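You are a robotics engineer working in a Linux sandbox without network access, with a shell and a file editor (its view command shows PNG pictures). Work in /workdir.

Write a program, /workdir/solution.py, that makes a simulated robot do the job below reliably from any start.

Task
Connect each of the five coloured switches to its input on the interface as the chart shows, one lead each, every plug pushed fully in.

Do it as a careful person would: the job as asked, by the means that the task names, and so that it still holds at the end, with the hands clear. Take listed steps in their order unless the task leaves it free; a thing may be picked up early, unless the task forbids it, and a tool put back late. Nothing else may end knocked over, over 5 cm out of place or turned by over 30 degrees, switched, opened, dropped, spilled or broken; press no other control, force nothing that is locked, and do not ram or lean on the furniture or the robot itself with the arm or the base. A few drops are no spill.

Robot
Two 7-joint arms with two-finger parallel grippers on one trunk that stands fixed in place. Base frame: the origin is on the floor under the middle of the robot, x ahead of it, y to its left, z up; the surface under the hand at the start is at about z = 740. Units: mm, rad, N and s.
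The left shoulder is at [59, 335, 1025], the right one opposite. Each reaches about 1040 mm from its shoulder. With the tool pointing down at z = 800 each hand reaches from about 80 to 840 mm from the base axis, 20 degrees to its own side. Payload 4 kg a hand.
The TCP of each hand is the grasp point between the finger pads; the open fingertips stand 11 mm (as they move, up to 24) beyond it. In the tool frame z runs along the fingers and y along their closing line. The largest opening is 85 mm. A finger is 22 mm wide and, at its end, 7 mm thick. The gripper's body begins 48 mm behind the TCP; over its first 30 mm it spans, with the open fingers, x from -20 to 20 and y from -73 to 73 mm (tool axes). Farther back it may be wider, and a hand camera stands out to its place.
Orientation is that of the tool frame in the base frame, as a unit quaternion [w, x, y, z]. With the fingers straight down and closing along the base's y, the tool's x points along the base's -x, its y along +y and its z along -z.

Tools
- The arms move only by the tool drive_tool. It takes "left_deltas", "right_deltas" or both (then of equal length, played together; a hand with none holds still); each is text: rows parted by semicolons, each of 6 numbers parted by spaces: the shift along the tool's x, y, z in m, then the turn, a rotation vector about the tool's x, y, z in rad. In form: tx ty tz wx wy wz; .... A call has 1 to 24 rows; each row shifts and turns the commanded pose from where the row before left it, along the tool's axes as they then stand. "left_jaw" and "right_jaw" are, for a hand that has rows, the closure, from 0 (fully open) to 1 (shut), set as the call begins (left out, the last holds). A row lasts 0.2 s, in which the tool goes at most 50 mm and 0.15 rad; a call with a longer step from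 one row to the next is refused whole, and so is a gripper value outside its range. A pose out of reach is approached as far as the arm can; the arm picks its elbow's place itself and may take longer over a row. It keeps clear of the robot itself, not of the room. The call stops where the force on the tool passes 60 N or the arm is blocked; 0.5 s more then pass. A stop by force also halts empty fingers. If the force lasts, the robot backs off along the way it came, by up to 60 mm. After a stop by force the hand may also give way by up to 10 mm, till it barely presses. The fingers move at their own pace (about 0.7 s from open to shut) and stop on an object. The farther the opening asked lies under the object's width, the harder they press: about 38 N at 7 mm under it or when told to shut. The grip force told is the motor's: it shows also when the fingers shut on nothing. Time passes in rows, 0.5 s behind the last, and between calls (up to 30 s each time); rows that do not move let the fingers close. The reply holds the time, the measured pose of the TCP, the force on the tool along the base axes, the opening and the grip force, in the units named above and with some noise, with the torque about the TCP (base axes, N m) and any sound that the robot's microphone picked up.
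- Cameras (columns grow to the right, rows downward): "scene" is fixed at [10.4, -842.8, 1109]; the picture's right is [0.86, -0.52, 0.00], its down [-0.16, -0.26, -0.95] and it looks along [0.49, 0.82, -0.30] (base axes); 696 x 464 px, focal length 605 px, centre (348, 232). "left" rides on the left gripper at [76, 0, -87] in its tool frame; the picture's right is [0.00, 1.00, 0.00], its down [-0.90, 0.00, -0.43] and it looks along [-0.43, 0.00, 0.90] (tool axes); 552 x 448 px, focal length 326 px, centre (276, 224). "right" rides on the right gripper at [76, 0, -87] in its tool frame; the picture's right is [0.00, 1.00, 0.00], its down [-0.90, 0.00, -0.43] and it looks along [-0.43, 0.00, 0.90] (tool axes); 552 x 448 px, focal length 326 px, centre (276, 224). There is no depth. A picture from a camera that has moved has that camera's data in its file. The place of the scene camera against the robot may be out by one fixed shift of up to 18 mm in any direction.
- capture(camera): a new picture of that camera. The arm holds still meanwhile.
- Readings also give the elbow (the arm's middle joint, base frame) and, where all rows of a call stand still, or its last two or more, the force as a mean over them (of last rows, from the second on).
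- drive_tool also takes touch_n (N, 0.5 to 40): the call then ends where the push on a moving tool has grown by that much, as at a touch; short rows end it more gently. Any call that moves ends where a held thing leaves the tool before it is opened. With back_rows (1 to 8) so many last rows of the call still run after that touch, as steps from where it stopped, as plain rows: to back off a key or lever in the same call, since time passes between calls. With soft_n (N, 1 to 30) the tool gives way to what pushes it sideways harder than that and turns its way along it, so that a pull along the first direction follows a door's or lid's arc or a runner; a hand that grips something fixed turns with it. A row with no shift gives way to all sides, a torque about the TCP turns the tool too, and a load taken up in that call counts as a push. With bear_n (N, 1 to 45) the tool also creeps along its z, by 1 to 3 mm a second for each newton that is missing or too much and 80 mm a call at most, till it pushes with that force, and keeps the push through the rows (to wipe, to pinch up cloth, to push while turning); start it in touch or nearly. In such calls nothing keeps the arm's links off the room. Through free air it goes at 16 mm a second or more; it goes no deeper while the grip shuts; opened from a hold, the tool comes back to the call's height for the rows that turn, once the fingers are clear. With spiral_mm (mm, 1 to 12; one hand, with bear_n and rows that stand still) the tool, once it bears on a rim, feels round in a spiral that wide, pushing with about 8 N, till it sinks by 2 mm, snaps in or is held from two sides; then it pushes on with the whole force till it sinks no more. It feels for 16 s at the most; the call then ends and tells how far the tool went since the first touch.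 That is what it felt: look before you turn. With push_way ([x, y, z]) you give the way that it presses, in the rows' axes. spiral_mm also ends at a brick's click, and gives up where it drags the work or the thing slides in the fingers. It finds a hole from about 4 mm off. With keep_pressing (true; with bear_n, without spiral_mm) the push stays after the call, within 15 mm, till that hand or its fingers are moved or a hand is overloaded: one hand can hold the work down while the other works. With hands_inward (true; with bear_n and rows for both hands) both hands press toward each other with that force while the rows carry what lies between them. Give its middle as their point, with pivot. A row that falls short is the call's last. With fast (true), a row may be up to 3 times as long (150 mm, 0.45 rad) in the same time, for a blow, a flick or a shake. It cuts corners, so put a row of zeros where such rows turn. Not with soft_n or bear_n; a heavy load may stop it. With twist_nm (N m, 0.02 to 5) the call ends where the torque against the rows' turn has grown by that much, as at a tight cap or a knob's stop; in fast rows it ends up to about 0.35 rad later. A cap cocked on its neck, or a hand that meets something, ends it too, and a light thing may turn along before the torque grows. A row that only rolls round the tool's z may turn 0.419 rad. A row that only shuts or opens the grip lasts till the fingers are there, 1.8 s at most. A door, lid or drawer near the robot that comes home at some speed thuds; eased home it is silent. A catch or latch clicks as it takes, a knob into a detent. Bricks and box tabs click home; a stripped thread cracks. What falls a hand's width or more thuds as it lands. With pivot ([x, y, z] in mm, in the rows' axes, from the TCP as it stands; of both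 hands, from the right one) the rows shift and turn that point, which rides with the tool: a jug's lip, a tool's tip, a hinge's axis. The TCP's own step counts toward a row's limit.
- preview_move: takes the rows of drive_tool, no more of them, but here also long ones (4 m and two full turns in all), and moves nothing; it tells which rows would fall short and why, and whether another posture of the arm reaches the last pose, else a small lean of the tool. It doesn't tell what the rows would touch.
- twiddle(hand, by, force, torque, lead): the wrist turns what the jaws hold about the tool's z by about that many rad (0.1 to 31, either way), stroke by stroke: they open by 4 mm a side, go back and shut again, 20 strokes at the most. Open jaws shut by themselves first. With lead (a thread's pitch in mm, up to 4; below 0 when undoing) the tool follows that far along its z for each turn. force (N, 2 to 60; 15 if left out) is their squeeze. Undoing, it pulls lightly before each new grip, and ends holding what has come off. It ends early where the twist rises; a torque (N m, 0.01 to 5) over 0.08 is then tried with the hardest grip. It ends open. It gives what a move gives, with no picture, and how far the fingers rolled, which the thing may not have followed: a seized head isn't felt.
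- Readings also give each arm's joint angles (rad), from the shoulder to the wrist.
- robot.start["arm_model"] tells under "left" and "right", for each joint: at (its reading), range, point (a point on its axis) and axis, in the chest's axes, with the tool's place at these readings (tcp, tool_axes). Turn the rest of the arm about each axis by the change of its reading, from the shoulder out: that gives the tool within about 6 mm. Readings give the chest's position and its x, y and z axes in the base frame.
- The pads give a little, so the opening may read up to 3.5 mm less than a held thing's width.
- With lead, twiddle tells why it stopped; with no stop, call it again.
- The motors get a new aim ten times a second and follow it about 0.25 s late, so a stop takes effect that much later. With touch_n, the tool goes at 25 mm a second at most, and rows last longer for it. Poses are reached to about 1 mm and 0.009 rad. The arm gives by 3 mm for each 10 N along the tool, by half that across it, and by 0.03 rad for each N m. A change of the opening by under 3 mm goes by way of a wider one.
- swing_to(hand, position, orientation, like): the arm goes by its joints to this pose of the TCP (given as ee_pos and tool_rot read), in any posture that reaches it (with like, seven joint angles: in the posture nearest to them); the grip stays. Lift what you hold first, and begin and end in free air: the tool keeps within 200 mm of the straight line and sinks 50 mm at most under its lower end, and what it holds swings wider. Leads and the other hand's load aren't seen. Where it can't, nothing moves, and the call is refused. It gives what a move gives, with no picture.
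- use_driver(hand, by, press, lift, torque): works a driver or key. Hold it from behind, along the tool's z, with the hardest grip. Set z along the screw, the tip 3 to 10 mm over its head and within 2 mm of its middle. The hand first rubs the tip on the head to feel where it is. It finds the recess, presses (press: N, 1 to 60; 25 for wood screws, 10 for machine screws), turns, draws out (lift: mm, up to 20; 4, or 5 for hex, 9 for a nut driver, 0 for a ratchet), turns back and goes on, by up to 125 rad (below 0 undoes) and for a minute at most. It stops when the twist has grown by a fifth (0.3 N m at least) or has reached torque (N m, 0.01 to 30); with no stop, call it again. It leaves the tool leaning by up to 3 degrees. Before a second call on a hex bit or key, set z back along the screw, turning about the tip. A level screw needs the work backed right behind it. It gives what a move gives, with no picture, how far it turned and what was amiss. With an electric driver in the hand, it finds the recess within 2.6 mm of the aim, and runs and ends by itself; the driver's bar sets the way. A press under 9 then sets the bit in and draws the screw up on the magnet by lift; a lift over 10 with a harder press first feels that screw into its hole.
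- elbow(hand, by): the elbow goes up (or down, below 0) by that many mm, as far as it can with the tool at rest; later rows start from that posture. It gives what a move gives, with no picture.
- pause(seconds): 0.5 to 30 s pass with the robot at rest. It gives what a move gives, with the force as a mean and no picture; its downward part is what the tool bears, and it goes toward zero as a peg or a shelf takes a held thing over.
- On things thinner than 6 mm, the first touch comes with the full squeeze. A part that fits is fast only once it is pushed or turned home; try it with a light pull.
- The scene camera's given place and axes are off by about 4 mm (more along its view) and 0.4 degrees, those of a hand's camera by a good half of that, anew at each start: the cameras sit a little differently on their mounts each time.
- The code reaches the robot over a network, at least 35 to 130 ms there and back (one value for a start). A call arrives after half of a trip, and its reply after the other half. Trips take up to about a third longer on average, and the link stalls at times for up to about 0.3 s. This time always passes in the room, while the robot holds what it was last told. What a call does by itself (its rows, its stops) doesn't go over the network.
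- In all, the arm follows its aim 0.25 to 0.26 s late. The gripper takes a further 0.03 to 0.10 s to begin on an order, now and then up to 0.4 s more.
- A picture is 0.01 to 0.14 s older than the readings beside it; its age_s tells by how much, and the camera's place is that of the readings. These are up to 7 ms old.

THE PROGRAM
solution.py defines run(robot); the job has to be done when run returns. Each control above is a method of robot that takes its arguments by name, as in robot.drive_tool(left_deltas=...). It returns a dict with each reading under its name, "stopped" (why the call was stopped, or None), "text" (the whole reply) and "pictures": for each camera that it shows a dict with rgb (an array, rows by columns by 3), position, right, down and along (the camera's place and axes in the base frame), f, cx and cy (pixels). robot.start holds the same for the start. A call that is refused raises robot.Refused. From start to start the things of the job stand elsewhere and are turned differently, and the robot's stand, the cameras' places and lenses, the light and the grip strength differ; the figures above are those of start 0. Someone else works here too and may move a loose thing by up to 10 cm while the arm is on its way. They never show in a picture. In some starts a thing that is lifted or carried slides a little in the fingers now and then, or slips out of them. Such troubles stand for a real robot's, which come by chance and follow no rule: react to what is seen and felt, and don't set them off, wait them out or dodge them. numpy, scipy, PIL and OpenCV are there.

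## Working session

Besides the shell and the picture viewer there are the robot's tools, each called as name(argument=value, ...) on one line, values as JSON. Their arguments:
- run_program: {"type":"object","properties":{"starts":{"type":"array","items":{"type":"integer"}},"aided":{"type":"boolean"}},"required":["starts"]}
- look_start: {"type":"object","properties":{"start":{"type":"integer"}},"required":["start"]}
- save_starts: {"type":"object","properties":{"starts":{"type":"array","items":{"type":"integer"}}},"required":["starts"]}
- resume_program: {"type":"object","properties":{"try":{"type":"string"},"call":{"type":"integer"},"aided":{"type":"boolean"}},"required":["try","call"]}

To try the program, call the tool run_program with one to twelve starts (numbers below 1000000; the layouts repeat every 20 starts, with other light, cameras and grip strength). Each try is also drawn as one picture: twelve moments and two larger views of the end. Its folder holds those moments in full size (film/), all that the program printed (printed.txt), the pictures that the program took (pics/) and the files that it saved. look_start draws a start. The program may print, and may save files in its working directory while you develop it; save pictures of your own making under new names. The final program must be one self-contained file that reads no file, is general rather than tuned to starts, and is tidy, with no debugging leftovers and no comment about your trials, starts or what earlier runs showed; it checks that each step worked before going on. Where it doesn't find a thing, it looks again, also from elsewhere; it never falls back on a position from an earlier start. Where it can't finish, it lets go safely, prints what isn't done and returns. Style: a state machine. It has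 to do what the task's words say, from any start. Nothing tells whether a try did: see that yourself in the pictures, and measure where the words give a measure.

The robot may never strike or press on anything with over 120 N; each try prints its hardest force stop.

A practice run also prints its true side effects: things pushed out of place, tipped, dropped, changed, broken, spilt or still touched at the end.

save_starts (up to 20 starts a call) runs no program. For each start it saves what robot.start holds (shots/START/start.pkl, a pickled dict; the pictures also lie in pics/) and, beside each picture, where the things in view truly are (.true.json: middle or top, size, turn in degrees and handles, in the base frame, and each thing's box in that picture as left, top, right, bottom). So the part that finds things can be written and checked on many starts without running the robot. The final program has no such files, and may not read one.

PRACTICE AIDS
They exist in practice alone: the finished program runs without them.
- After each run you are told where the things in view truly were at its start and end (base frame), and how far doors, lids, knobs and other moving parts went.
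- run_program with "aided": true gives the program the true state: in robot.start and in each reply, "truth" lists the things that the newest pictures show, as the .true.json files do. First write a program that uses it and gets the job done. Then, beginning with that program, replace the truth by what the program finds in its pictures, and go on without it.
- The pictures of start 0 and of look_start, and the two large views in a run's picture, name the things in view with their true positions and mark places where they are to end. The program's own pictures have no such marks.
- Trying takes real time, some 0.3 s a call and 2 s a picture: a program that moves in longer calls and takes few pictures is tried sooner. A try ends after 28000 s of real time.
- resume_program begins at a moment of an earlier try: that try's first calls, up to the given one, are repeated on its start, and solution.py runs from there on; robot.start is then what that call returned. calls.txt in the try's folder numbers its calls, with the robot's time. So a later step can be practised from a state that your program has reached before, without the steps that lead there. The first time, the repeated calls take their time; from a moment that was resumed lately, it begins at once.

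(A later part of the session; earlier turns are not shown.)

```bash
cd /workdir && wc -l src/* && cat src/a_head.py src/b_motion.py
```

```text
   73 src/a_head.py
  243 src/b_motion.py
  102 src/c_view.py
    4 src/c_view0.py
  148 src/d_sockets.py
  171 src/e_plugs.py
  502 src/f_job.py
   31 src/z_collect.py
   91 src/z_dev.py
    6 src/z_final.py
 1371 total
"""Connect five coloured switches to the inputs of a switch interface, as the chart shows.

The plugs lie flat and the sockets face up, so both hands work on every plug: one picks it
up from above by the front of its barrel, the other takes it from behind, along its axis,
and pushes it home. Lengths are in mm, angles in degrees, places in the base frame.
"""
import itertools
import re
from collections import Counter, namedtuple

import cv2
import numpy as np
from scipy.ndimage import map_coordinates
from scipy.optimize import least_squares
from scipy.spatial.transform import Rotation

UP = np.array([0.0, 0.0, 1.0])
SIDE = {"left": 1, "right": -1}
OTHER = {"left": "right", "right": "left"}

# The robot.
FULL_GAP = 85.0
FINGER_REACH = 24.3             # from the TCP to the tips of nearly shut fingers
FINGER_HALF_WIDTH = 11.0
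CAMERA_MOUNT = np.array([76.0, 0.0, -87.0])
MOUNT_SPREAD = np.array([2.5, 2.5, 6.0, 0.3, 0.3, 0.3])
CLEAR_VIEW = 11.0               # lean of the tool at which the finger-free view points down
WRIST_BEHIND_TCP = 310.0
WRIST_RANGE = (262.0, 715.0)    # distances of the wrist from the shoulder that the elbow allows
WRIST_OUT = 390.0               # from the shoulder's axis; any nearer, a raised arm may flip over

# A jack plug. Its place is the middle of the barrel's face, its axis points along the pin.
PIN_LENGTH = 14.0
PIN_RADIUS = 1.75
BARREL_LENGTH = 26.0
BARREL_RADIUS = 6.0
BARREL_BACK = 23.5              # where fingers round the strain relief come to rest on it
RELIEF_LENGTH = 10.0
RELIEF_RADII = (3.5, 2.3)
Plug = namedtuple("Plug", "face axis")

# The desk. The heights are rough; they are measured before anything depends on them.
TABLE_TOP = 740.0
BANK_TOP = 765.0
INTERFACE_TOP = 775.0
RING_RADIUS = 13.0
HUES = {"red": 0, "yellow": 48, "green": 125, "blue": 218}
COLOURS = (*HUES, "white")
ENDS = ("input", "switch")      # of a lead, in the order in which they go in
INTERFACE_SIZE = (42.0, 31.0, 142.0)    # before, behind and to each side of the middle socket
BANK_SIZE = (32.0, 125.0, 237.0)
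LEAST_CONTRAST = 0.27

# Handling.
PICK_GAP = 26.0
PICK_LENGTH = 10.0              # of the barrel, between the fingers that pick it up
PICK_DEPTH = 5.3                # of their tips below its axis
TAKE_GAP = 35.0
RELEASE_GAP = 24.0
PRESS_GAP = 7.5                 # passes the strain relief, but not the barrel
SIDESTEP = 32.0                 # takes the open fingers clear of a standing plug's cable
TAKE_PLAY = 3.0                 # between the fingers of the two hands
CARRY_HEIGHT = 920.0            # keeps a held plug over the seated ones
CLEAR_HEIGHT = 970.0            # keeps the fingers over their cables too
HANG_LENGTH = 420.0             # from the hand that has picked up a plug to the tip of the other
HANG_HEIGHT = TABLE_TOP + HANG_LENGTH + 45
OVERHANG = 55.0                 # of that plug beside the hand
TETHER = 240.0                  # from its seated partner, at which a loose plug is best laid
LASTING_SHIFT = 0.25            # the part of a push that a springy cable keeps
PUSH_FORCE = 20.0
SEAT_FORCE = 8.0
PUSH_YAW = {"input": 180.0, "switch": 0.0}      # keeps the camera off the other row of plugs
MOST_AWKWARD = 900.0            # pick cost above which a plug is left alone


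# ---------------------------------------------------------------- geometry

def unit(v):
    v = np.asarray(v, float)
    return v / np.linalg.norm(v, axis=-1, keepdims=True)


def wrap(angle):
    return (angle + 180.0) % 360.0 - 180.0


def heading(v):
    return np.degrees(np.arctan2(v[1], v[0]))


def direction(yaw, rise=0.0):
    yaw, rise = np.broadcast_arrays(np.radians(yaw), np.radians(rise))
    return np.stack([np.cos(yaw) * np.cos(rise), np.sin(yaw) * np.cos(rise), np.sin(rise)], -1)


def turn(axis, angle):
    return Rotation.from_rotvec(np.radians(angle) * np.asarray(axis, float)).as_matrix()


def angle_between(a, b):
    return np.degrees(Rotation.from_matrix(a.T @ b).magnitude())


def tool(yaw, lean=0.0):
    """Fingers down, the camera toward `yaw`, the wrist leaning that way by `lean`."""
    return turn(UP, yaw) @ np.diag([1.0, -1.0, -1.0]) @ turn([0, 1, 0], -lean)


def tilt_and_yaw(rot):
    """Split an orientation into a tilt (rotation vector) after an upright tool's yaw."""
    axis = np.cross(-UP, rot[:, 2])
    sine = np.linalg.norm(axis)
    tilt = axis * np.arctan2(sine, -rot[2, 2]) / max(sine, 1e-9)
    return tilt, heading(Rotation.from_rotvec(-tilt).as_matrix() @ rot[:, 0])


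# ---------------------------------------------------------------- the arms

class Trouble(Exception):
    """A step did not work out."""


class Readings(dict):
    """The newest readings, and whether a plug has been heard to pop out of its socket."""

    popped = False

    def take(self, reply):
        self.update(reply)
        self.popped |= heard(reply, "pop")
        return reply


def heard(reply, sound):
    return bool(re.search(rf"heard.*\b{sound}", reply["text"]))


class Hand:
    """One arm with its gripper and camera."""

    def __init__(self, robot, name, readings):
        self.robot, self.name, self.readings = robot, name, readings
        self.side = SIDE[name]
        chest = np.array(robot.start["chest axes"]).T
        shoulder = robot.start["arm_model"][name]["point"][1]
        self.shoulder = chest @ shoulder + robot.start["chest position"]
        self.mount_error = np.zeros(6)
        self.aim = self.pose        # where the hand is meant to be
        self.sent = self.pose       # estimate of the commanded pose, which the rows start from

    def read(self, what):
        return self.readings[f"{self.name}_{what}"]

    @property
    def pose(self):
        w, x, y, z = self.read("tool_rot")
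        return np.array(self.read("ee_pos")), Rotation.from_quat([x, y, z, w]).as_matrix()

    @property
    def gap(self):
        return self.read("finger_gap")

    @property
    def holds_plug(self):
        return self.read("grasp_force") > 10 and abs(self.gap - 2 * BARREL_RADIUS) < 3.5

    def slack(self, pos, rot):
        """How far the wrist stays from the limits of its reach in this pose."""
        span = np.linalg.norm(pos - WRIST_BEHIND_TCP * rot[:, 2] - self.shoulder)
        return min(span - WRIST_RANGE[0], WRIST_RANGE[1] - span)

    def outward(self, pos):
        """That place, moved ahead as far as it takes to keep the upper arm off the vertical."""
        least = self.shoulder[0] + np.sqrt(max(WRIST_OUT ** 2 - (pos[1] - self.shoulder[1]) ** 2, 0))
        return np.array([max(pos[0], least), *pos[1:]])

    def drive(self, poses, gap=None, **options):
        """Go through these poses, one a row. Returns the last reply."""
        for first in range(0, len(poses), 24):
            rows, (pos, rot) = [], self.sent
            for to_pos, to_rot in poses[first:first + 24]:
                spin = Rotation.from_matrix(rot.T @ to_rot).as_rotvec()
                rows.append(" ".join(f"{v:.6f}" for v in (*rot.T @ (to_pos - pos) / 1000, *spin)))
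                pos, rot = to_pos, to_rot
            call = {f"{self.name}_deltas": "; ".join(rows), **options}
            if gap is not None:
                call[f"{self.name}_jaw"] = 1 - gap / FULL_GAP
            reply = self.readings.take(self.robot.drive_tool(**call))
            self.aim = pos, rot
            if reply["stopped"] or "bear_n" in options or not self.is_at(pos, rot, 8, 3):
                self.aim = self.sent = self.pose
                break
            now_pos, now_rot = self.pose
            half = Rotation.from_matrix(rot.T @ now_rot).as_rotvec() / 2
            self.sent = (pos + now_pos) / 2, rot @ Rotation.from_rotvec(half).as_matrix()
        return reply

    def is_at(self, pos, rot, shift, angle):
        now_pos, now_rot = self.pose
        return np.linalg.norm(now_pos - pos) < shift and angle_between(now_rot, rot) < angle

    def wrist_roll(self):
        """The camera's yaw from the arm's own heading, counted on past half a turn."""
        pos, rot = self.aim
        roll = tilt_and_yaw(rot)[1] - heading(pos - self.shoulder)
        joint = -self.side * np.degrees(self.read("joint angles")[6])
        return joint + wrap(roll - joint)

    def line(self, pos, rot, step, twist):
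        """Poses on the straight way there, turning the way round that the wrist allows."""
        from_pos, from_rot = self.aim
        (from_tilt, from_yaw), (tilt, yaw) = tilt_and_yaw(from_rot), tilt_and_yaw(rot)
        spin = wrap(yaw - from_yaw)
        swing = wrap(heading(pos - self.shoulder) - heading(from_pos - self.shoulder))
        roll = self.wrist_roll() + spin - swing
        if abs(roll) > (225 if abs(spin - swing) < 25 else 190):
            spin -= 360 * np.sign(roll)

        def pose_at(part):
            tilted = Rotation.from_rotvec(from_tilt + part * (tilt - from_tilt)).as_matrix()
            return from_pos + part * (pos - from_pos), tilted @ tool(from_yaw + part * spin)

        turns = [pose_at(part)[1] for part in np.linspace(0, 1, 11)]
        sweep = 10 * np.radians(max(map(angle_between, turns, turns[1:])))
        count = int(max(np.linalg.norm(pos - from_pos) / step, sweep / twist)) + 1
        return [pose_at(k / count) for k in range(1, count + 1)]

    def move(self, pos, rot=None, step=None, rest=0, **options):
        """Go straight to a pose, and rest there for some rows. Tells whether a touch ended it.

        Without a step (per row), the move is a brisk one of an empty hand through free air.
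        """
        pos = np.asarray(pos, float)
        rot = self.aim[1] if rot is None else rot
        if step is None:
            options["fast"] = True
        for _ in range(3):
            poses = self.line(pos, rot, *((75, 0.22) if step is None else (step, 0.12)))
            stopped = self.drive(poses + [(pos, rot)] * rest, **options)["stopped"]
            if stopped and "touch_n" in options:
                return True
            if self.is_at(pos, rot, 8, 3):
                return False
            if stopped:
                break
        raise Trouble(f"the {self.name} hand did not get to {np.round(pos)}")

    def settle(self):
        """Make up for what the arm has stopped short of its aim."""
        pos, rot = self.aim
        miss = pos - self.pose[0]
        if np.linalg.norm(miss) > 1.2:
            self.drive([(pos + miss / 3, rot)])
            self.aim = pos, rot

    def straighten(self):
        """Bring the elbow back over the arm if it has wandered round the shoulder."""
        joints, (pos, rot) = np.array(self.read("joint angles")), self.aim
        if joints[1] > 0 and abs(joints[2]) < 1.0 and np.abs(joints[::2]).max() < 2.9:
            return
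        swing, roll = -self.side * np.radians([heading(pos - self.shoulder), self.wrist_roll()])
        try:
            self.readings.take(self.robot.swing_to(
                hand=self.name, position=pos.tolist(),
                orientation=np.roll(Rotation.from_matrix(rot).as_quat(), 1).tolist(),
                like=[float(q) for q in (swing, 0.4, 0, joints[3], 0, 1.2, np.clip(roll, -2.8, 2.8))]))
        except self.robot.Refused:
            self.readings.take(self.robot.elbow(hand=self.name, by=150))
        self.aim = self.sent = self.pose

    def shift(self, offset, **options):
        return self.move(self.aim[0] + offset, **options)

    def follow(self, places, rot, step=10, **options):
        """Go through some places in one call, turning to `rot` on the way to the last."""
        poses, start = [], self.aim
        for k, pos in enumerate(places, 1):
            poses += self.line(pos, rot if k == len(places) else self.aim[1], step, 0.1)
            self.aim = poses[-1]
        self.aim = start
        if self.drive(poses, **options)["stopped"]:
            raise Trouble(f"the {self.name} hand was stopped")

    def grip(self, gap):
        return self.drive([self.aim], gap=gap)

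    def picture(self):
        reply = self.readings.take(self.robot.capture(camera=self.name))
        return View(reply["pictures"][self.name], self)

    def look(self, target, distance, yaw, lean=0.0, roll=0.0, **options):
        """A picture of a place from above, or from a camera leaning toward `yaw` or beside it."""
        hinge = unit(np.cross(UP, target - self.shoulder))
        for tip in sorted(range(-40, 41, 5), key=abs):
            swing = turn(hinge, tip) @ turn(direction(yaw), roll)
            rot = swing @ tool(yaw, lean - CLEAR_VIEW)
            pos = target + distance * swing @ direction(yaw, 90 - lean) - rot @ CAMERA_MOUNT
            if self.slack(pos, rot) > 0:
                self.move(pos, rot, rest=1, **options)
                return self.picture()
        raise Trouble(f"the {self.name} hand cannot look at {np.round(target)}")

    def pick_pose(self, plug):
        """The most upright pose round the front of a lying plug, the camera over its cable."""
        grip = plug.face - PICK_LENGTH * plug.axis
        slants = itertools.product(range(-9, 25, 3), (0, -4, 4, -8, 8))
        for lean, roll in sorted(slants, key=lambda s: abs(s[0]) + 4 * abs(s[1])):
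            rot = tool(heading(-plug.axis), lean) @ turn([1, 0, 0], roll)
            pos = grip - rot @ [FINGER_HALF_WIDTH, 0, FINGER_REACH - PICK_DEPTH]
            if self.slack(pos, rot) > 0:
                return pos, rot
        return None

    def check_hold(self):
        if not self.holds_plug:
            raise Trouble(f"the {self.name} hand does not hold the plug")
```

```bash
cd /workdir && sed -n 1,520p src/f_job.py
```

```text
# ---------------------------------------------------------------- the job

class Job:
    """The state machine. Each state is a method that returns the next one."""

    def __init__(self, robot):
        self.robot = robot
        self.readings = Readings(robot.start)
        self.hands = [Hand(robot, name, self.readings) for name in SIDE]
        self.switches = self.inputs = self.chart = None
        self.seated = set()         # of (colour, "input" or "switch")
        self.unsure = set()         # those of them that have to be felt for again
        self.proud = set()          # those of them that stand too high
        self.lowest = dict.fromkeys(ENDS, 1.5)      # how high the lowest plug of each row stands
        self.inspected = False
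        self.colour = None          # that the lead in work is for
        self.doubted = None         # the end of it to be felt for or drawn out
        self.giver = self.taker = None
        self.plug = None            # the lying plug to be picked up next
        self.held = None            # the plug in the frame of the hand that holds it
        self.spot = None            # where the lead's loose end was laid
        self.before = None          # the table there, before it was laid
        self.failed_picks = []
        self.failures = Counter()   # of each state, since a plug last went in
        self.failed = None          # the state that failed last
        self.patience = 40

    def run(self, state):
        while state:
            try:
                state = state()
            except (Trouble, self.robot.Refused) as trouble:
                print(f"{state.__name__}: {trouble}")
                self.failed = state.__name__
                self.failures[self.failed] += 1
                self.patience -= 1
                if self.failed == "finish":
                    break
                state = self.recover if self.patience > 0 and max(self.failures.values()) < 8 else self.finish

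    # -- places

    @property
    def tethered(self):
        """Whether the lead in work has its first plug in, and only that."""
        return (self.colour, "input") in self.seated and (self.colour, "switch") not in self.seated

    @property
    def end(self):
        """The end of the lead in work that goes in next."""
        return "switch" if self.tethered else "input"

    def socket(self, colour, end):
        return self.switches[colour] if end == "switch" else self.inputs[self.chart[colour]]

    def place(self, ahead, aside, height):
        """A place given from the interface's middle socket."""
        return np.array([*self.inputs[3][:2] + (ahead, aside), height])

    def aside(self, point):
        return point[1] - self.inputs[3][1]

    def room(self, points):
        """How far these places are from the interface and the switch bank."""
        return np.minimum(distance_from(self.inputs, INTERFACE_SIZE, points),
                          distance_from(self.switches, BANK_SIZE, points))

    def meeting(self):
        """Where the plug changes hands."""
        return self.place(-35, self.giver.side * 110, CARRY_HEIGHT)

    def next_plug(self):
        """The state to go on with when both hands are empty."""
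        if self.readings.popped:
            self.unsure, self.readings.popped = set(self.seated), False
        complete = len(self.seated) == len(COLOURS) * len(ENDS)
        halves = {(colour, end) for colour, end in self.seated
                  if not all((colour, other) in self.seated for other in ENDS)}
        unsure = {end for end in self.unsure & self.seated if complete or end[0] == self.colour}
        if self.proud:
            return self.turn_to(min(self.proud), self.unplug)
        if unsure:
            return self.turn_to(min(unsure), self.feel)
        if self.tethered and self.spot is not None and self.failures["pick"] < 4:
            return self.find_other_end
        if halves:
            return self.turn_to(min(halves), self.unplug)
        if not complete:
            return self.choose_lead
        return self.finish if self.inspected else self.inspect

    def turn_to(self, end, state):
        """Make that standing plug the one that a state works on."""
        if end[0] != self.colour:
            self.spot = None
        self.colour, self.doubted = end
        return state

    def set_giver(self, hand):
        self.giver, self.taker = self.hands if hand is self.hands[0] else self.hands[::-1]

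    @staticmethod
    def rise(hand, height=CLEAR_HEIGHT, step=40):
        if hand.aim[0][2] < height - 15:
            hand.move([*hand.aim[0][:2], height], step=step)

    def stand_by(self, hand, aside=330):
        """Take an empty hand out of the other's way."""
        self.rise(hand, CARRY_HEIGHT - 20)
        hand.move(hand.outward(self.place(20, hand.side * aside, 1020)), tool(-hand.side * 90))
        hand.straighten()

    def lift_lead(self, hand):
        """Lift a lead by one plug until it hangs free, well to the side of the work."""
        pos, rot = np.array([*hand.aim[0][:2], HANG_HEIGHT]), tool(tilt_and_yaw(hand.aim[1])[1])
        while hand.slack(pos, rot) < 40:
            pos += 10 * unit((hand.shoulder - pos) * [1, 1, 0])
        hand.move(hand.outward(pos), rot, step=35)
        hand.move(hand.outward(self.place(-15, hand.side * 440, HANG_HEIGHT)), tool(0), step=35, rest=2)
        hand.check_hold()

    # -- states: getting to know the desk

    def survey(self):
        """Find the two rows of sockets, looking with both hands from several sides."""
        attempt = self.failures["survey"]
        left, right = self.hands
        left.move([430, 420, 1060], tool(-120))
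        for ahead, aside in ((480, 0), (480, -180), (480, 150), (620, 0), (360, 0)):
            view = right.look(np.array([ahead, aside, BANK_TOP]), 420 - 20 * attempt, 180, 18)
            bank = even_row(find_rings(view), (60, 120), 9)
            if bank is not None:
                break
        else:
            raise Trouble("the switch bank was not found")
        middle, views = bank[2] - [47, 0, 0], [view]
        for hand in (right, left):
            for aside, distance, yaw, lean in (
                    (-60, 270, 180, 22), (0, 290, -hand.side * 90, -15), (70, 260, 0, -10)):
                target = middle + [0, hand.side * aside, 0]
                views.append(hand.look(target, distance + 12 * attempt, yaw, lean - 3 * attempt))
            hand.move([420, middle[1] + hand.side * 400, 1040], tool(-hand.side * 90))
        self.switches, self.inputs = survey_sockets(views)
        return self.read_plan

    def read_plan(self):
        """Read the chart that stands behind the switches."""
        hand, lean = self.hands[0], 50 - 3 * self.failures["read_plan"]
        for aside, distance in ((110, 400), (0, 450), (220, 400), (-120, 450), (110, 330)):
            self.chart = read_chart(hand.look(self.place(350, aside, 850), distance, 180, lean))
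            if self.chart:
                print("chart:", self.chart)
                return self.choose_lead
        raise Trouble("the chart could not be read")

    # -- states: from the table into the socket

    def pick_cost(self, hand, plug, table):
        """How awkward a lying plug is to pick up."""
        pose = hand.pick_pose(plug)
        room = self.room(plug.face + np.outer([10, 0, -10], plug.axis)).min()
        if pose is None or room < 24:
            return np.inf
        slant = np.degrees(np.arccos(min(-pose[1][2, 2], 1)))
        failed = sum(np.linalg.norm(plug.face - place) < 15 for place in self.failed_picks)
        return (1500 * table.clutter(plug) + 6 * slant + 3 * max(50 - room, 0) + 250 * failed
                + 0.5 * abs(self.aside(plug.face)))

    def choose_lead(self):
        """Find a free lead, the nearest and clearest first, and the colour that it is for."""
        colours = [c for c in COLOURS if (c, "input") not in self.seated]
        attempt = self.failures["choose_lead"]
        places = [(20, 270), (20, 500)] + [(-60, 60), (200, 400), (0, 650)] * (attempt > 0)
        for hand in self.hands if self.giver is None else (self.giver, self.taker):
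            self.set_giver(hand)
            if self.taker.side * self.aside(self.taker.aim[0]) < 300:
                self.stand_by(self.taker)
            for ahead, aside in places:
                target = self.place(ahead, hand.side * (aside - 15 * attempt), TABLE_TOP)
                table = TableMap(hand.look(target, 400, -hand.side * 90))
                plugs = [(self.pick_cost(hand, plug, table), plug) for plug in table.plugs()]
                cost, self.plug = min(plugs, key=lambda p: p[0], default=(np.inf, None))
                if cost < MOST_AWKWARD:
                    # Inputs on the lead's own side first, and of those the innermost.
                    beside = {c: hand.side * self.aside(self.socket(c, "input")) for c in colours}
                    self.colour = min(colours, key=lambda c: (beside[c] < -10, abs(beside[c])))
                    return self.clear_socket
        raise Trouble("no free lead was found")

    def clear_socket(self):
        """Move cables off the next socket, so that the plug does not come to sit on one."""
        hand, socket = self.giver, self.socket(self.colour, self.end)
        for length in (50, 66, 82):
            cable = cable_across(hand.look(socket, 240, -hand.side * 90), socket)
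            if cable is None:
                break
            self.wipe(hand, self.best_stroke(socket, *cable, length))
        return self.pick

    def best_stroke(self, socket, normal, offset, length):
        """The stroke over a socket, clear of plugs and switches, that leaves a cable farthest off."""
        strokes = np.arange(-14, length + 1, 4)[:, None] * direction(np.arange(0, 360, 15))[:, None]
        places = socket + strokes
        blocked = places[..., 0] > min(ring[0] for ring in self.switches.values()) + 30
        if socket[2] < self.inputs[3][2]:
            blocked |= distance_from(self.inputs, INTERFACE_SIZE, places) < 13
        for end in self.seated:
            blocked |= np.linalg.norm((places - self.socket(*end))[..., :2], axis=-1) < 22
        left_at = np.abs(offset + LASTING_SHIFT * strokes @ normal)
        left_at[(blocked.cumsum(1) > 0) | (np.arange(strokes.shape[1]) < 6)] = -1
        way, steps = np.unravel_index(left_at.argmax(), left_at.shape)
        return places[way, [0, steps]]

    def wipe(self, hand, stroke):
        """Push a cable aside with shut fingers, just over the surface."""
        start, end = stroke + FINGER_REACH * UP
        hand.move(start + 100 * UP, tool(-hand.side * 90), gap=0)
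        hand.move(start + 32 * UP, step=25)
        hand.move(start - 3 * UP, step=4, touch_n=3)
        if hand.aim[0][2] < start[2] + 5:
            hand.shift(1.2 * UP, step=3)
            hand.shift(end - start, step=5, touch_n=6)
        self.rise(hand, CARRY_HEIGHT)

    def pick(self):
        """Pick a lying plug up by the front of its barrel."""
        hand, middle = self.giver, middle_of(self.plug)
        self.failed_picks.append(self.plug.face)
        first = hand.look(middle, 260, heading(-self.plug.axis), roll=18, gap=PICK_GAP)
        near = [p for p in TableMap(first).plugs() if np.linalg.norm(middle_of(p) - middle) < 15]
        if not near or hand.pick_pose(near[0]) is None:
            raise Trouble("the plug is no longer where it was")
        pos, rot = hand.pick_pose(near[0])
        hand.move(pos + 75 * UP, rot, step=40, rest=1)
        plug, contrast = fit_plug(near[0], [first, hand.picture()], UP, (4, 5, 4), (4, 6))
        if min(contrast) < LEAST_CONTRAST or hand.pick_pose(plug) is None:
            raise Trouble("the plug is no longer where it was")
        pos, rot = hand.pick_pose(plug)
        hand.move(pos + 9 * UP, rot, step=25)
        hand.settle()
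        if hand.move(pos - 3 * UP, step=3, touch_n=3):
            hand.shift(0.8 * UP, step=3)
        hand.grip(0)
        hand.check_hold()
        self.held = to_tool(plug, [*hand.pose[0][:2], pos[2]], rot)
        self.rise(hand, CARRY_HEIGHT, step=35)
        hand.straighten()
        hand.check_hold()
        self.failed_picks.pop()
        return self.hand_over if self.tethered else self.lay_out

    def clear_spot(self, hand, table):
        """A place for the loose end, and the way from there toward the socket."""
        socket = self.socket(self.colour, "input")
        spots = np.array([self.place(ahead, hand.side * aside, TABLE_TOP + BARREL_RADIUS)
                          for ahead in range(-70, 61, 10) for aside in range(200, 341, 10)])
        ways = unit((socket - [20, 0, 0] - spots) * [1, 1, 0])
        trails = spots[:, None] + ways[:, None] * np.arange(0, 61, 15)[:, None]
        free = np.minimum(table.clearance(trails), self.room(trails)).min(1)

        def merit(k):
            stretch = np.linalg.norm((spots[k] - socket)[:2])
            cramped = max(hand.outward(spots[k])[0] - spots[k][0] - 50, 0)
            return min(free[k], 45) - 0.2 * (cramped + abs(stretch - TETHER))

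        best = max(range(len(spots)), key=merit)
        return spots[best], ways[best]

    def lay_out(self):
        """Lift the whole lead and lay its loose end down where it can be found again."""
        hand = self.giver
        self.lift_lead(hand)
        self.before = TableMap(hand.picture())
        self.spot, way = self.clear_spot(hand, self.before)
        above = self.spot - OVERHANG * way
        hand.move([*above[:2], HANG_HEIGHT], tool(heading(way)), step=30, rest=2)
        hand.move([*above[:2], TABLE_TOP + HANG_LENGTH], step=25)
        run = np.linalg.norm((self.meeting() - above)[:2])
        hand.move([*(above + run * way)[:2], CARRY_HEIGHT + 30], step=30)
        hand.straighten()
        hand.check_hold()
        return self.hand_over

    def hand_over(self):
        """The other hand takes the plug from behind, along its axis."""
        giver, taker = self.giver, self.taker
        rot = tool(-giver.side * 90, -45)
        giver.move(self.meeting() - rot @ self.held.face, rot, step=35, rest=1)
        giver.check_hold()
        pos, rot = giver.pose
        plug = to_base(self.held, pos, rot)
        rear = self.held.face - 0.75 * BARREL_LENGTH * self.held.axis
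        play = TAKE_PLAY + 2 * self.failures["hand_over"]
        pos, rot = pos + rot @ [FINGER_HALF_WIDTH + play + FINGER_REACH, 0, rear[2]], -rot[:, ::-1]
        taker.move(pos - 70 * rot[:, 2], rot, gap=TAKE_GAP)
        taker.move(pos, step=20)
        taker.settle()
        giver.check_hold()
        taker.grip(0)
        taker.check_hold()
        self.held = to_tool(plug, *taker.pose)
        giver.grip(TAKE_GAP)
        giver.shift(-50 * giver.aim[1][:, 2], step=25)
        taker.check_hold()
        return self.measure

    def measure(self):
        """See with the free hand's camera how the plug sits in the fingers."""
        giver, taker = self.giver, self.taker
        rot = tool(giver.side * 90, -45) @ turn(UP, 90 * giver.side * (1 if self.end == "switch" else -1))
        taker.move(self.meeting() - rot @ self.held.face, rot, step=35)
        taker.check_hold()
        guess, views = to_base(self.held, *taker.pose), []
        for lean, roll in ((-45, 16), (-22, 10), (-55, 22), (-35, 0)):
            views.append(giver.look(self.meeting(), 150, -giver.side * 90, lean, -giver.side * roll, step=40))
            plug, contrast = fit_plug(guess, views, taker.pose[1][:, 0], (5, 6, 0), (15, 0), length=9)
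            if np.sum(contrast) > 0.64 and max(contrast) > LEAST_CONTRAST:
                self.held = to_tool(plug, *taker.pose)
                self.stand_by(giver, max(330, 260 + giver.side * self.aside(self.socket(self.colour, self.end))))
                return self.insert
        raise Trouble("the held plug was not made out")

    def insert(self):
        """Push the plug into its socket, feeling for the hole, until it snaps home."""
        hand, socket = self.taker, self.socket(self.colour, self.end)
        rot = tool(PUSH_YAW[self.end], np.degrees(np.arctan2(self.held.axis[0], self.held.axis[2])))
        home = socket - rot @ self.held.face
        hand.move([*home[:2], CARRY_HEIGHT], rot, step=35)
        hand.move(home + (PIN_LENGTH + 4) * UP, step=25)
        hand.settle()
        hand.check_hold()
        reply = hand.drive([hand.aim] * 2, bear_n=PUSH_FORCE, spiral_mm=4 + min(self.failures["insert"], 3),
                           push_way=list(self.held.axis))
        if not heard(reply, "snap") or hand.pose[0][2] - home[2] > 4:
            raise Trouble("the plug did not go home")
        return self.seat

    def seat(self):
        """Let go of the plug, and feel whether it is fully in."""
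        hand, end = self.taker, self.end
        place = self.socket(self.colour, end).copy()
        place[1] = to_base(self.held, *hand.pose).face[1]
        self.seated.add((self.colour, end))
        self.unsure.add((self.colour, end))
        self.inspected = False
        hand.grip(RELEASE_GAP)
        # Going out sideways slips the cable from the fingers' joints, where it could be caught.
        out = hand.aim[0] + SIDESTEP * direction(PUSH_YAW[end])
        hand.follow([out + 4 * UP, [*out[:2], place[2] + BARREL_BACK + FINGER_REACH + 6]], hand.aim[1])
        return self.press(hand, end, place)

    def press(self, hand, end, place):
        """Press on the back of a standing plug's barrel, and go on by how high it stands."""
        back, rot = place + (BARREL_BACK + FINGER_REACH) * UP, tool(PUSH_YAW[end])
        hand.move(back + 6 * UP, rot, step=10)
        hand.settle()
        hand.grip(PRESS_GAP)
        hand.drive([hand.aim] * 8, bear_n=SEAT_FORCE)
        forced_apart = hand.gap - PRESS_GAP         # by the rounded edge of the barrel
        height = hand.pose[0][2] - back[2] + 0.7 * forced_apart
        self.unsure.discard((self.colour, end))
        hand.grip(RELEASE_GAP)
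        hand.follow([back + 3 * UP, back + SIDESTEP * rot[:, 0] + 12 * UP], rot)
        self.rise(hand, step=35)
        self.stand_by(hand)
        if forced_apart < 2:
            if height < -5:
                self.seated.discard((self.colour, end))
                raise Trouble(f"the {self.colour} lead's {end} plug did not stay in")
            self.lowest[end] = min(height, self.lowest[end])
        if height > self.lowest[end] + 1.3:
            self.proud.add((self.colour, end))
            raise Trouble(f"the {self.colour} lead's {end} plug stands too high")
        self.failures.clear()
        return self.next_plug()

    def find_other_end(self):
        """Find the loose plug of the lead whose first plug is seated: the one that is new there."""
        hand, socket = self.giver, self.socket(self.colour, "input")
        way = unit((socket - self.spot) * [1, 1, 0])

        def misfit(plug):
            offset = (plug.face - self.spot) * [1, 1, 0]
            offset -= way * np.clip(offset @ way, 0, 80)
            return np.linalg.norm(offset) + abs(wrap(heading(-plug.axis) - heading(way)))

        for target in (self.spot + 30 * way, self.place(-70, hand.side * 100, TABLE_TOP),
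                       self.place(0, hand.side * 340, TABLE_TOP)):
            table = TableMap(hand.look(target, 340, -hand.side * 90))
            new = sorted((p for p in table.plugs() if self.before.was_without(p) and self.room(p.face) > 0
                          and np.linalg.norm(p.face - socket) < HANG_LENGTH), key=misfit)
            is_plain = len(new) == 1 or (new and misfit(new[0]) < min(misfit(new[1]) - 40, 80))
            if is_plain and self.pick_cost(hand, new[0], table) < MOST_AWKWARD:
                self.plug = new[0]
                return self.clear_socket
        self.spot = None
        raise Trouble(f"the loose end of the {self.colour} lead cannot be picked up")

    def inspect(self):
        """See that every plug still stands on its socket."""
        hand = self.hands[0]
        self.stand_by(self.hands[1], 400)
        views = [hand.look(self.place(40, aside, INTERFACE_TOP), 260, 180, 38) for aside in (-70, 70)]
        self.unsure |= {end for end in self.seated for view in views if shows_gap(view, self.socket(*end))}
        self.inspected = True
        return self.next_plug()

    # -- states: when something has gone wrong

    def recover(self):
        """Part the hands, and go on from what they still hold."""
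        if self.chart is None:
            return self.survey if self.inputs is None else self.read_plan
        holder = next((hand for hand in (self.giver, self.taker) if hand.holds_plug), None)
        for hand in (self.taker, self.giver):
            if self.failed == "recover" and hand.aim[0][2] > CARRY_HEIGHT - 40:
                hand.straighten()
            if hand is not holder:
                if hand.gap < PICK_GAP - 5:
                    hand.grip(PICK_GAP)
                if hand.aim[0][2] < CLEAR_HEIGHT and abs(self.aside(hand.aim[0])) < 280:
                    hand.shift(-60 * hand.aim[1][:, 2], step=25)
                self.stand_by(hand)
        if holder is None:
            return self.next_plug()
        self.rise(holder, CARRY_HEIGHT, step=20)
        holder.straighten()
        if self.failures[self.failed] % 3:
            if self.failed == "insert":
                return self.measure
            if self.failed == "hand_over" and holder is self.giver:
                return self.hand_over
        return self.put_down

    def come_over(self, height):
        """Bring the nearer hand down round the doubted plug, its fingertips to that height."""
        socket, rot = self.socket(self.colour, self.doubted), tool(PUSH_YAW[self.doubted])
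        hand, other = sorted(self.hands, key=lambda hand: -hand.side * self.aside(socket))
        self.stand_by(other, 400)
        pos = socket + (height + FINGER_REACH) * UP
        hand.move([*pos[:2], CLEAR_HEIGHT], rot, gap=RELEASE_GAP)
        hand.move(socket + (BARREL_LENGTH + RELIEF_LENGTH + FINGER_REACH + 5) * UP, step=25)
        hand.settle()
        if hand.move(pos, step=5, touch_n=8):
            raise Trouble("something is in the fingers' way")
        return hand

    def feel(self):
        """Feel for a plug that may have come out."""
        return self.press(self.come_over(BARREL_BACK + 6), self.doubted, self.socket(self.colour, self.doubted))

    def unplug(self):
        """Draw out a plug that stands too high, or whose lead has to be started again."""
        hand = self.come_over(PICK_LENGTH)
        self.held = Plug(np.array([0, 0, FINGER_REACH + PICK_LENGTH]), UP)
        hand.grip(0)
        if hand.gap > BARREL_RADIUS:
            popped = self.readings.popped
            hand.check_hold()
            hand.shift(40 * UP, step=8)
            hand.check_hold()
            self.readings.popped = popped
        else:
            hand.grip(RELEASE_GAP)
            self.rise(hand)
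            self.stand_by(hand)
        self.seated.discard((self.colour, self.doubted))
        self.proud.discard((self.colour, self.doubted))
        return self.put_down

    def put_down(self):
        """Lay what a hand holds on the table and let go."""
        for hand in self.hands:
            if hand.holds_plug:
                side = self.giver.side if self.tethered else hand.side
                rot = tool(side * 90, -45) if self.held.axis[2] > 0.7 else tool(-side * 90)
                spot = self.spot if self.tethered else self.place(-30, side * 230, TABLE_TOP + BARREL_RADIUS)
                if not self.tethered and not self.failures["put_down"]:
                    self.lift_lead(hand)
                pos = spot - rot @ self.held.face
                hand.move(pos + 150 * UP, rot, step=30)
                hand.move(pos + 25 * UP, step=25)
                hand.move(pos - 5 * UP, step=4, touch_n=3)
                hand.grip(TAKE_GAP)
                self.rise(hand)
                self.stand_by(hand)
        return self.next_plug()

    def finish(self):
        """Leave the hands empty and clear of the work."""
        if self.inputs is not None:
            self.put_down()
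            for hand in self.hands:
                self.stand_by(hand, 400)
        return None

    def report(self):
        undone = [f"the {colour} lead's {end} plug is not fully in" for colour in COLOURS for end in ENDS
                  if (colour, end) not in self.seated - self.proud]
        print("not done: " + "; ".join(undone) if undone else "all five switches are connected")
```

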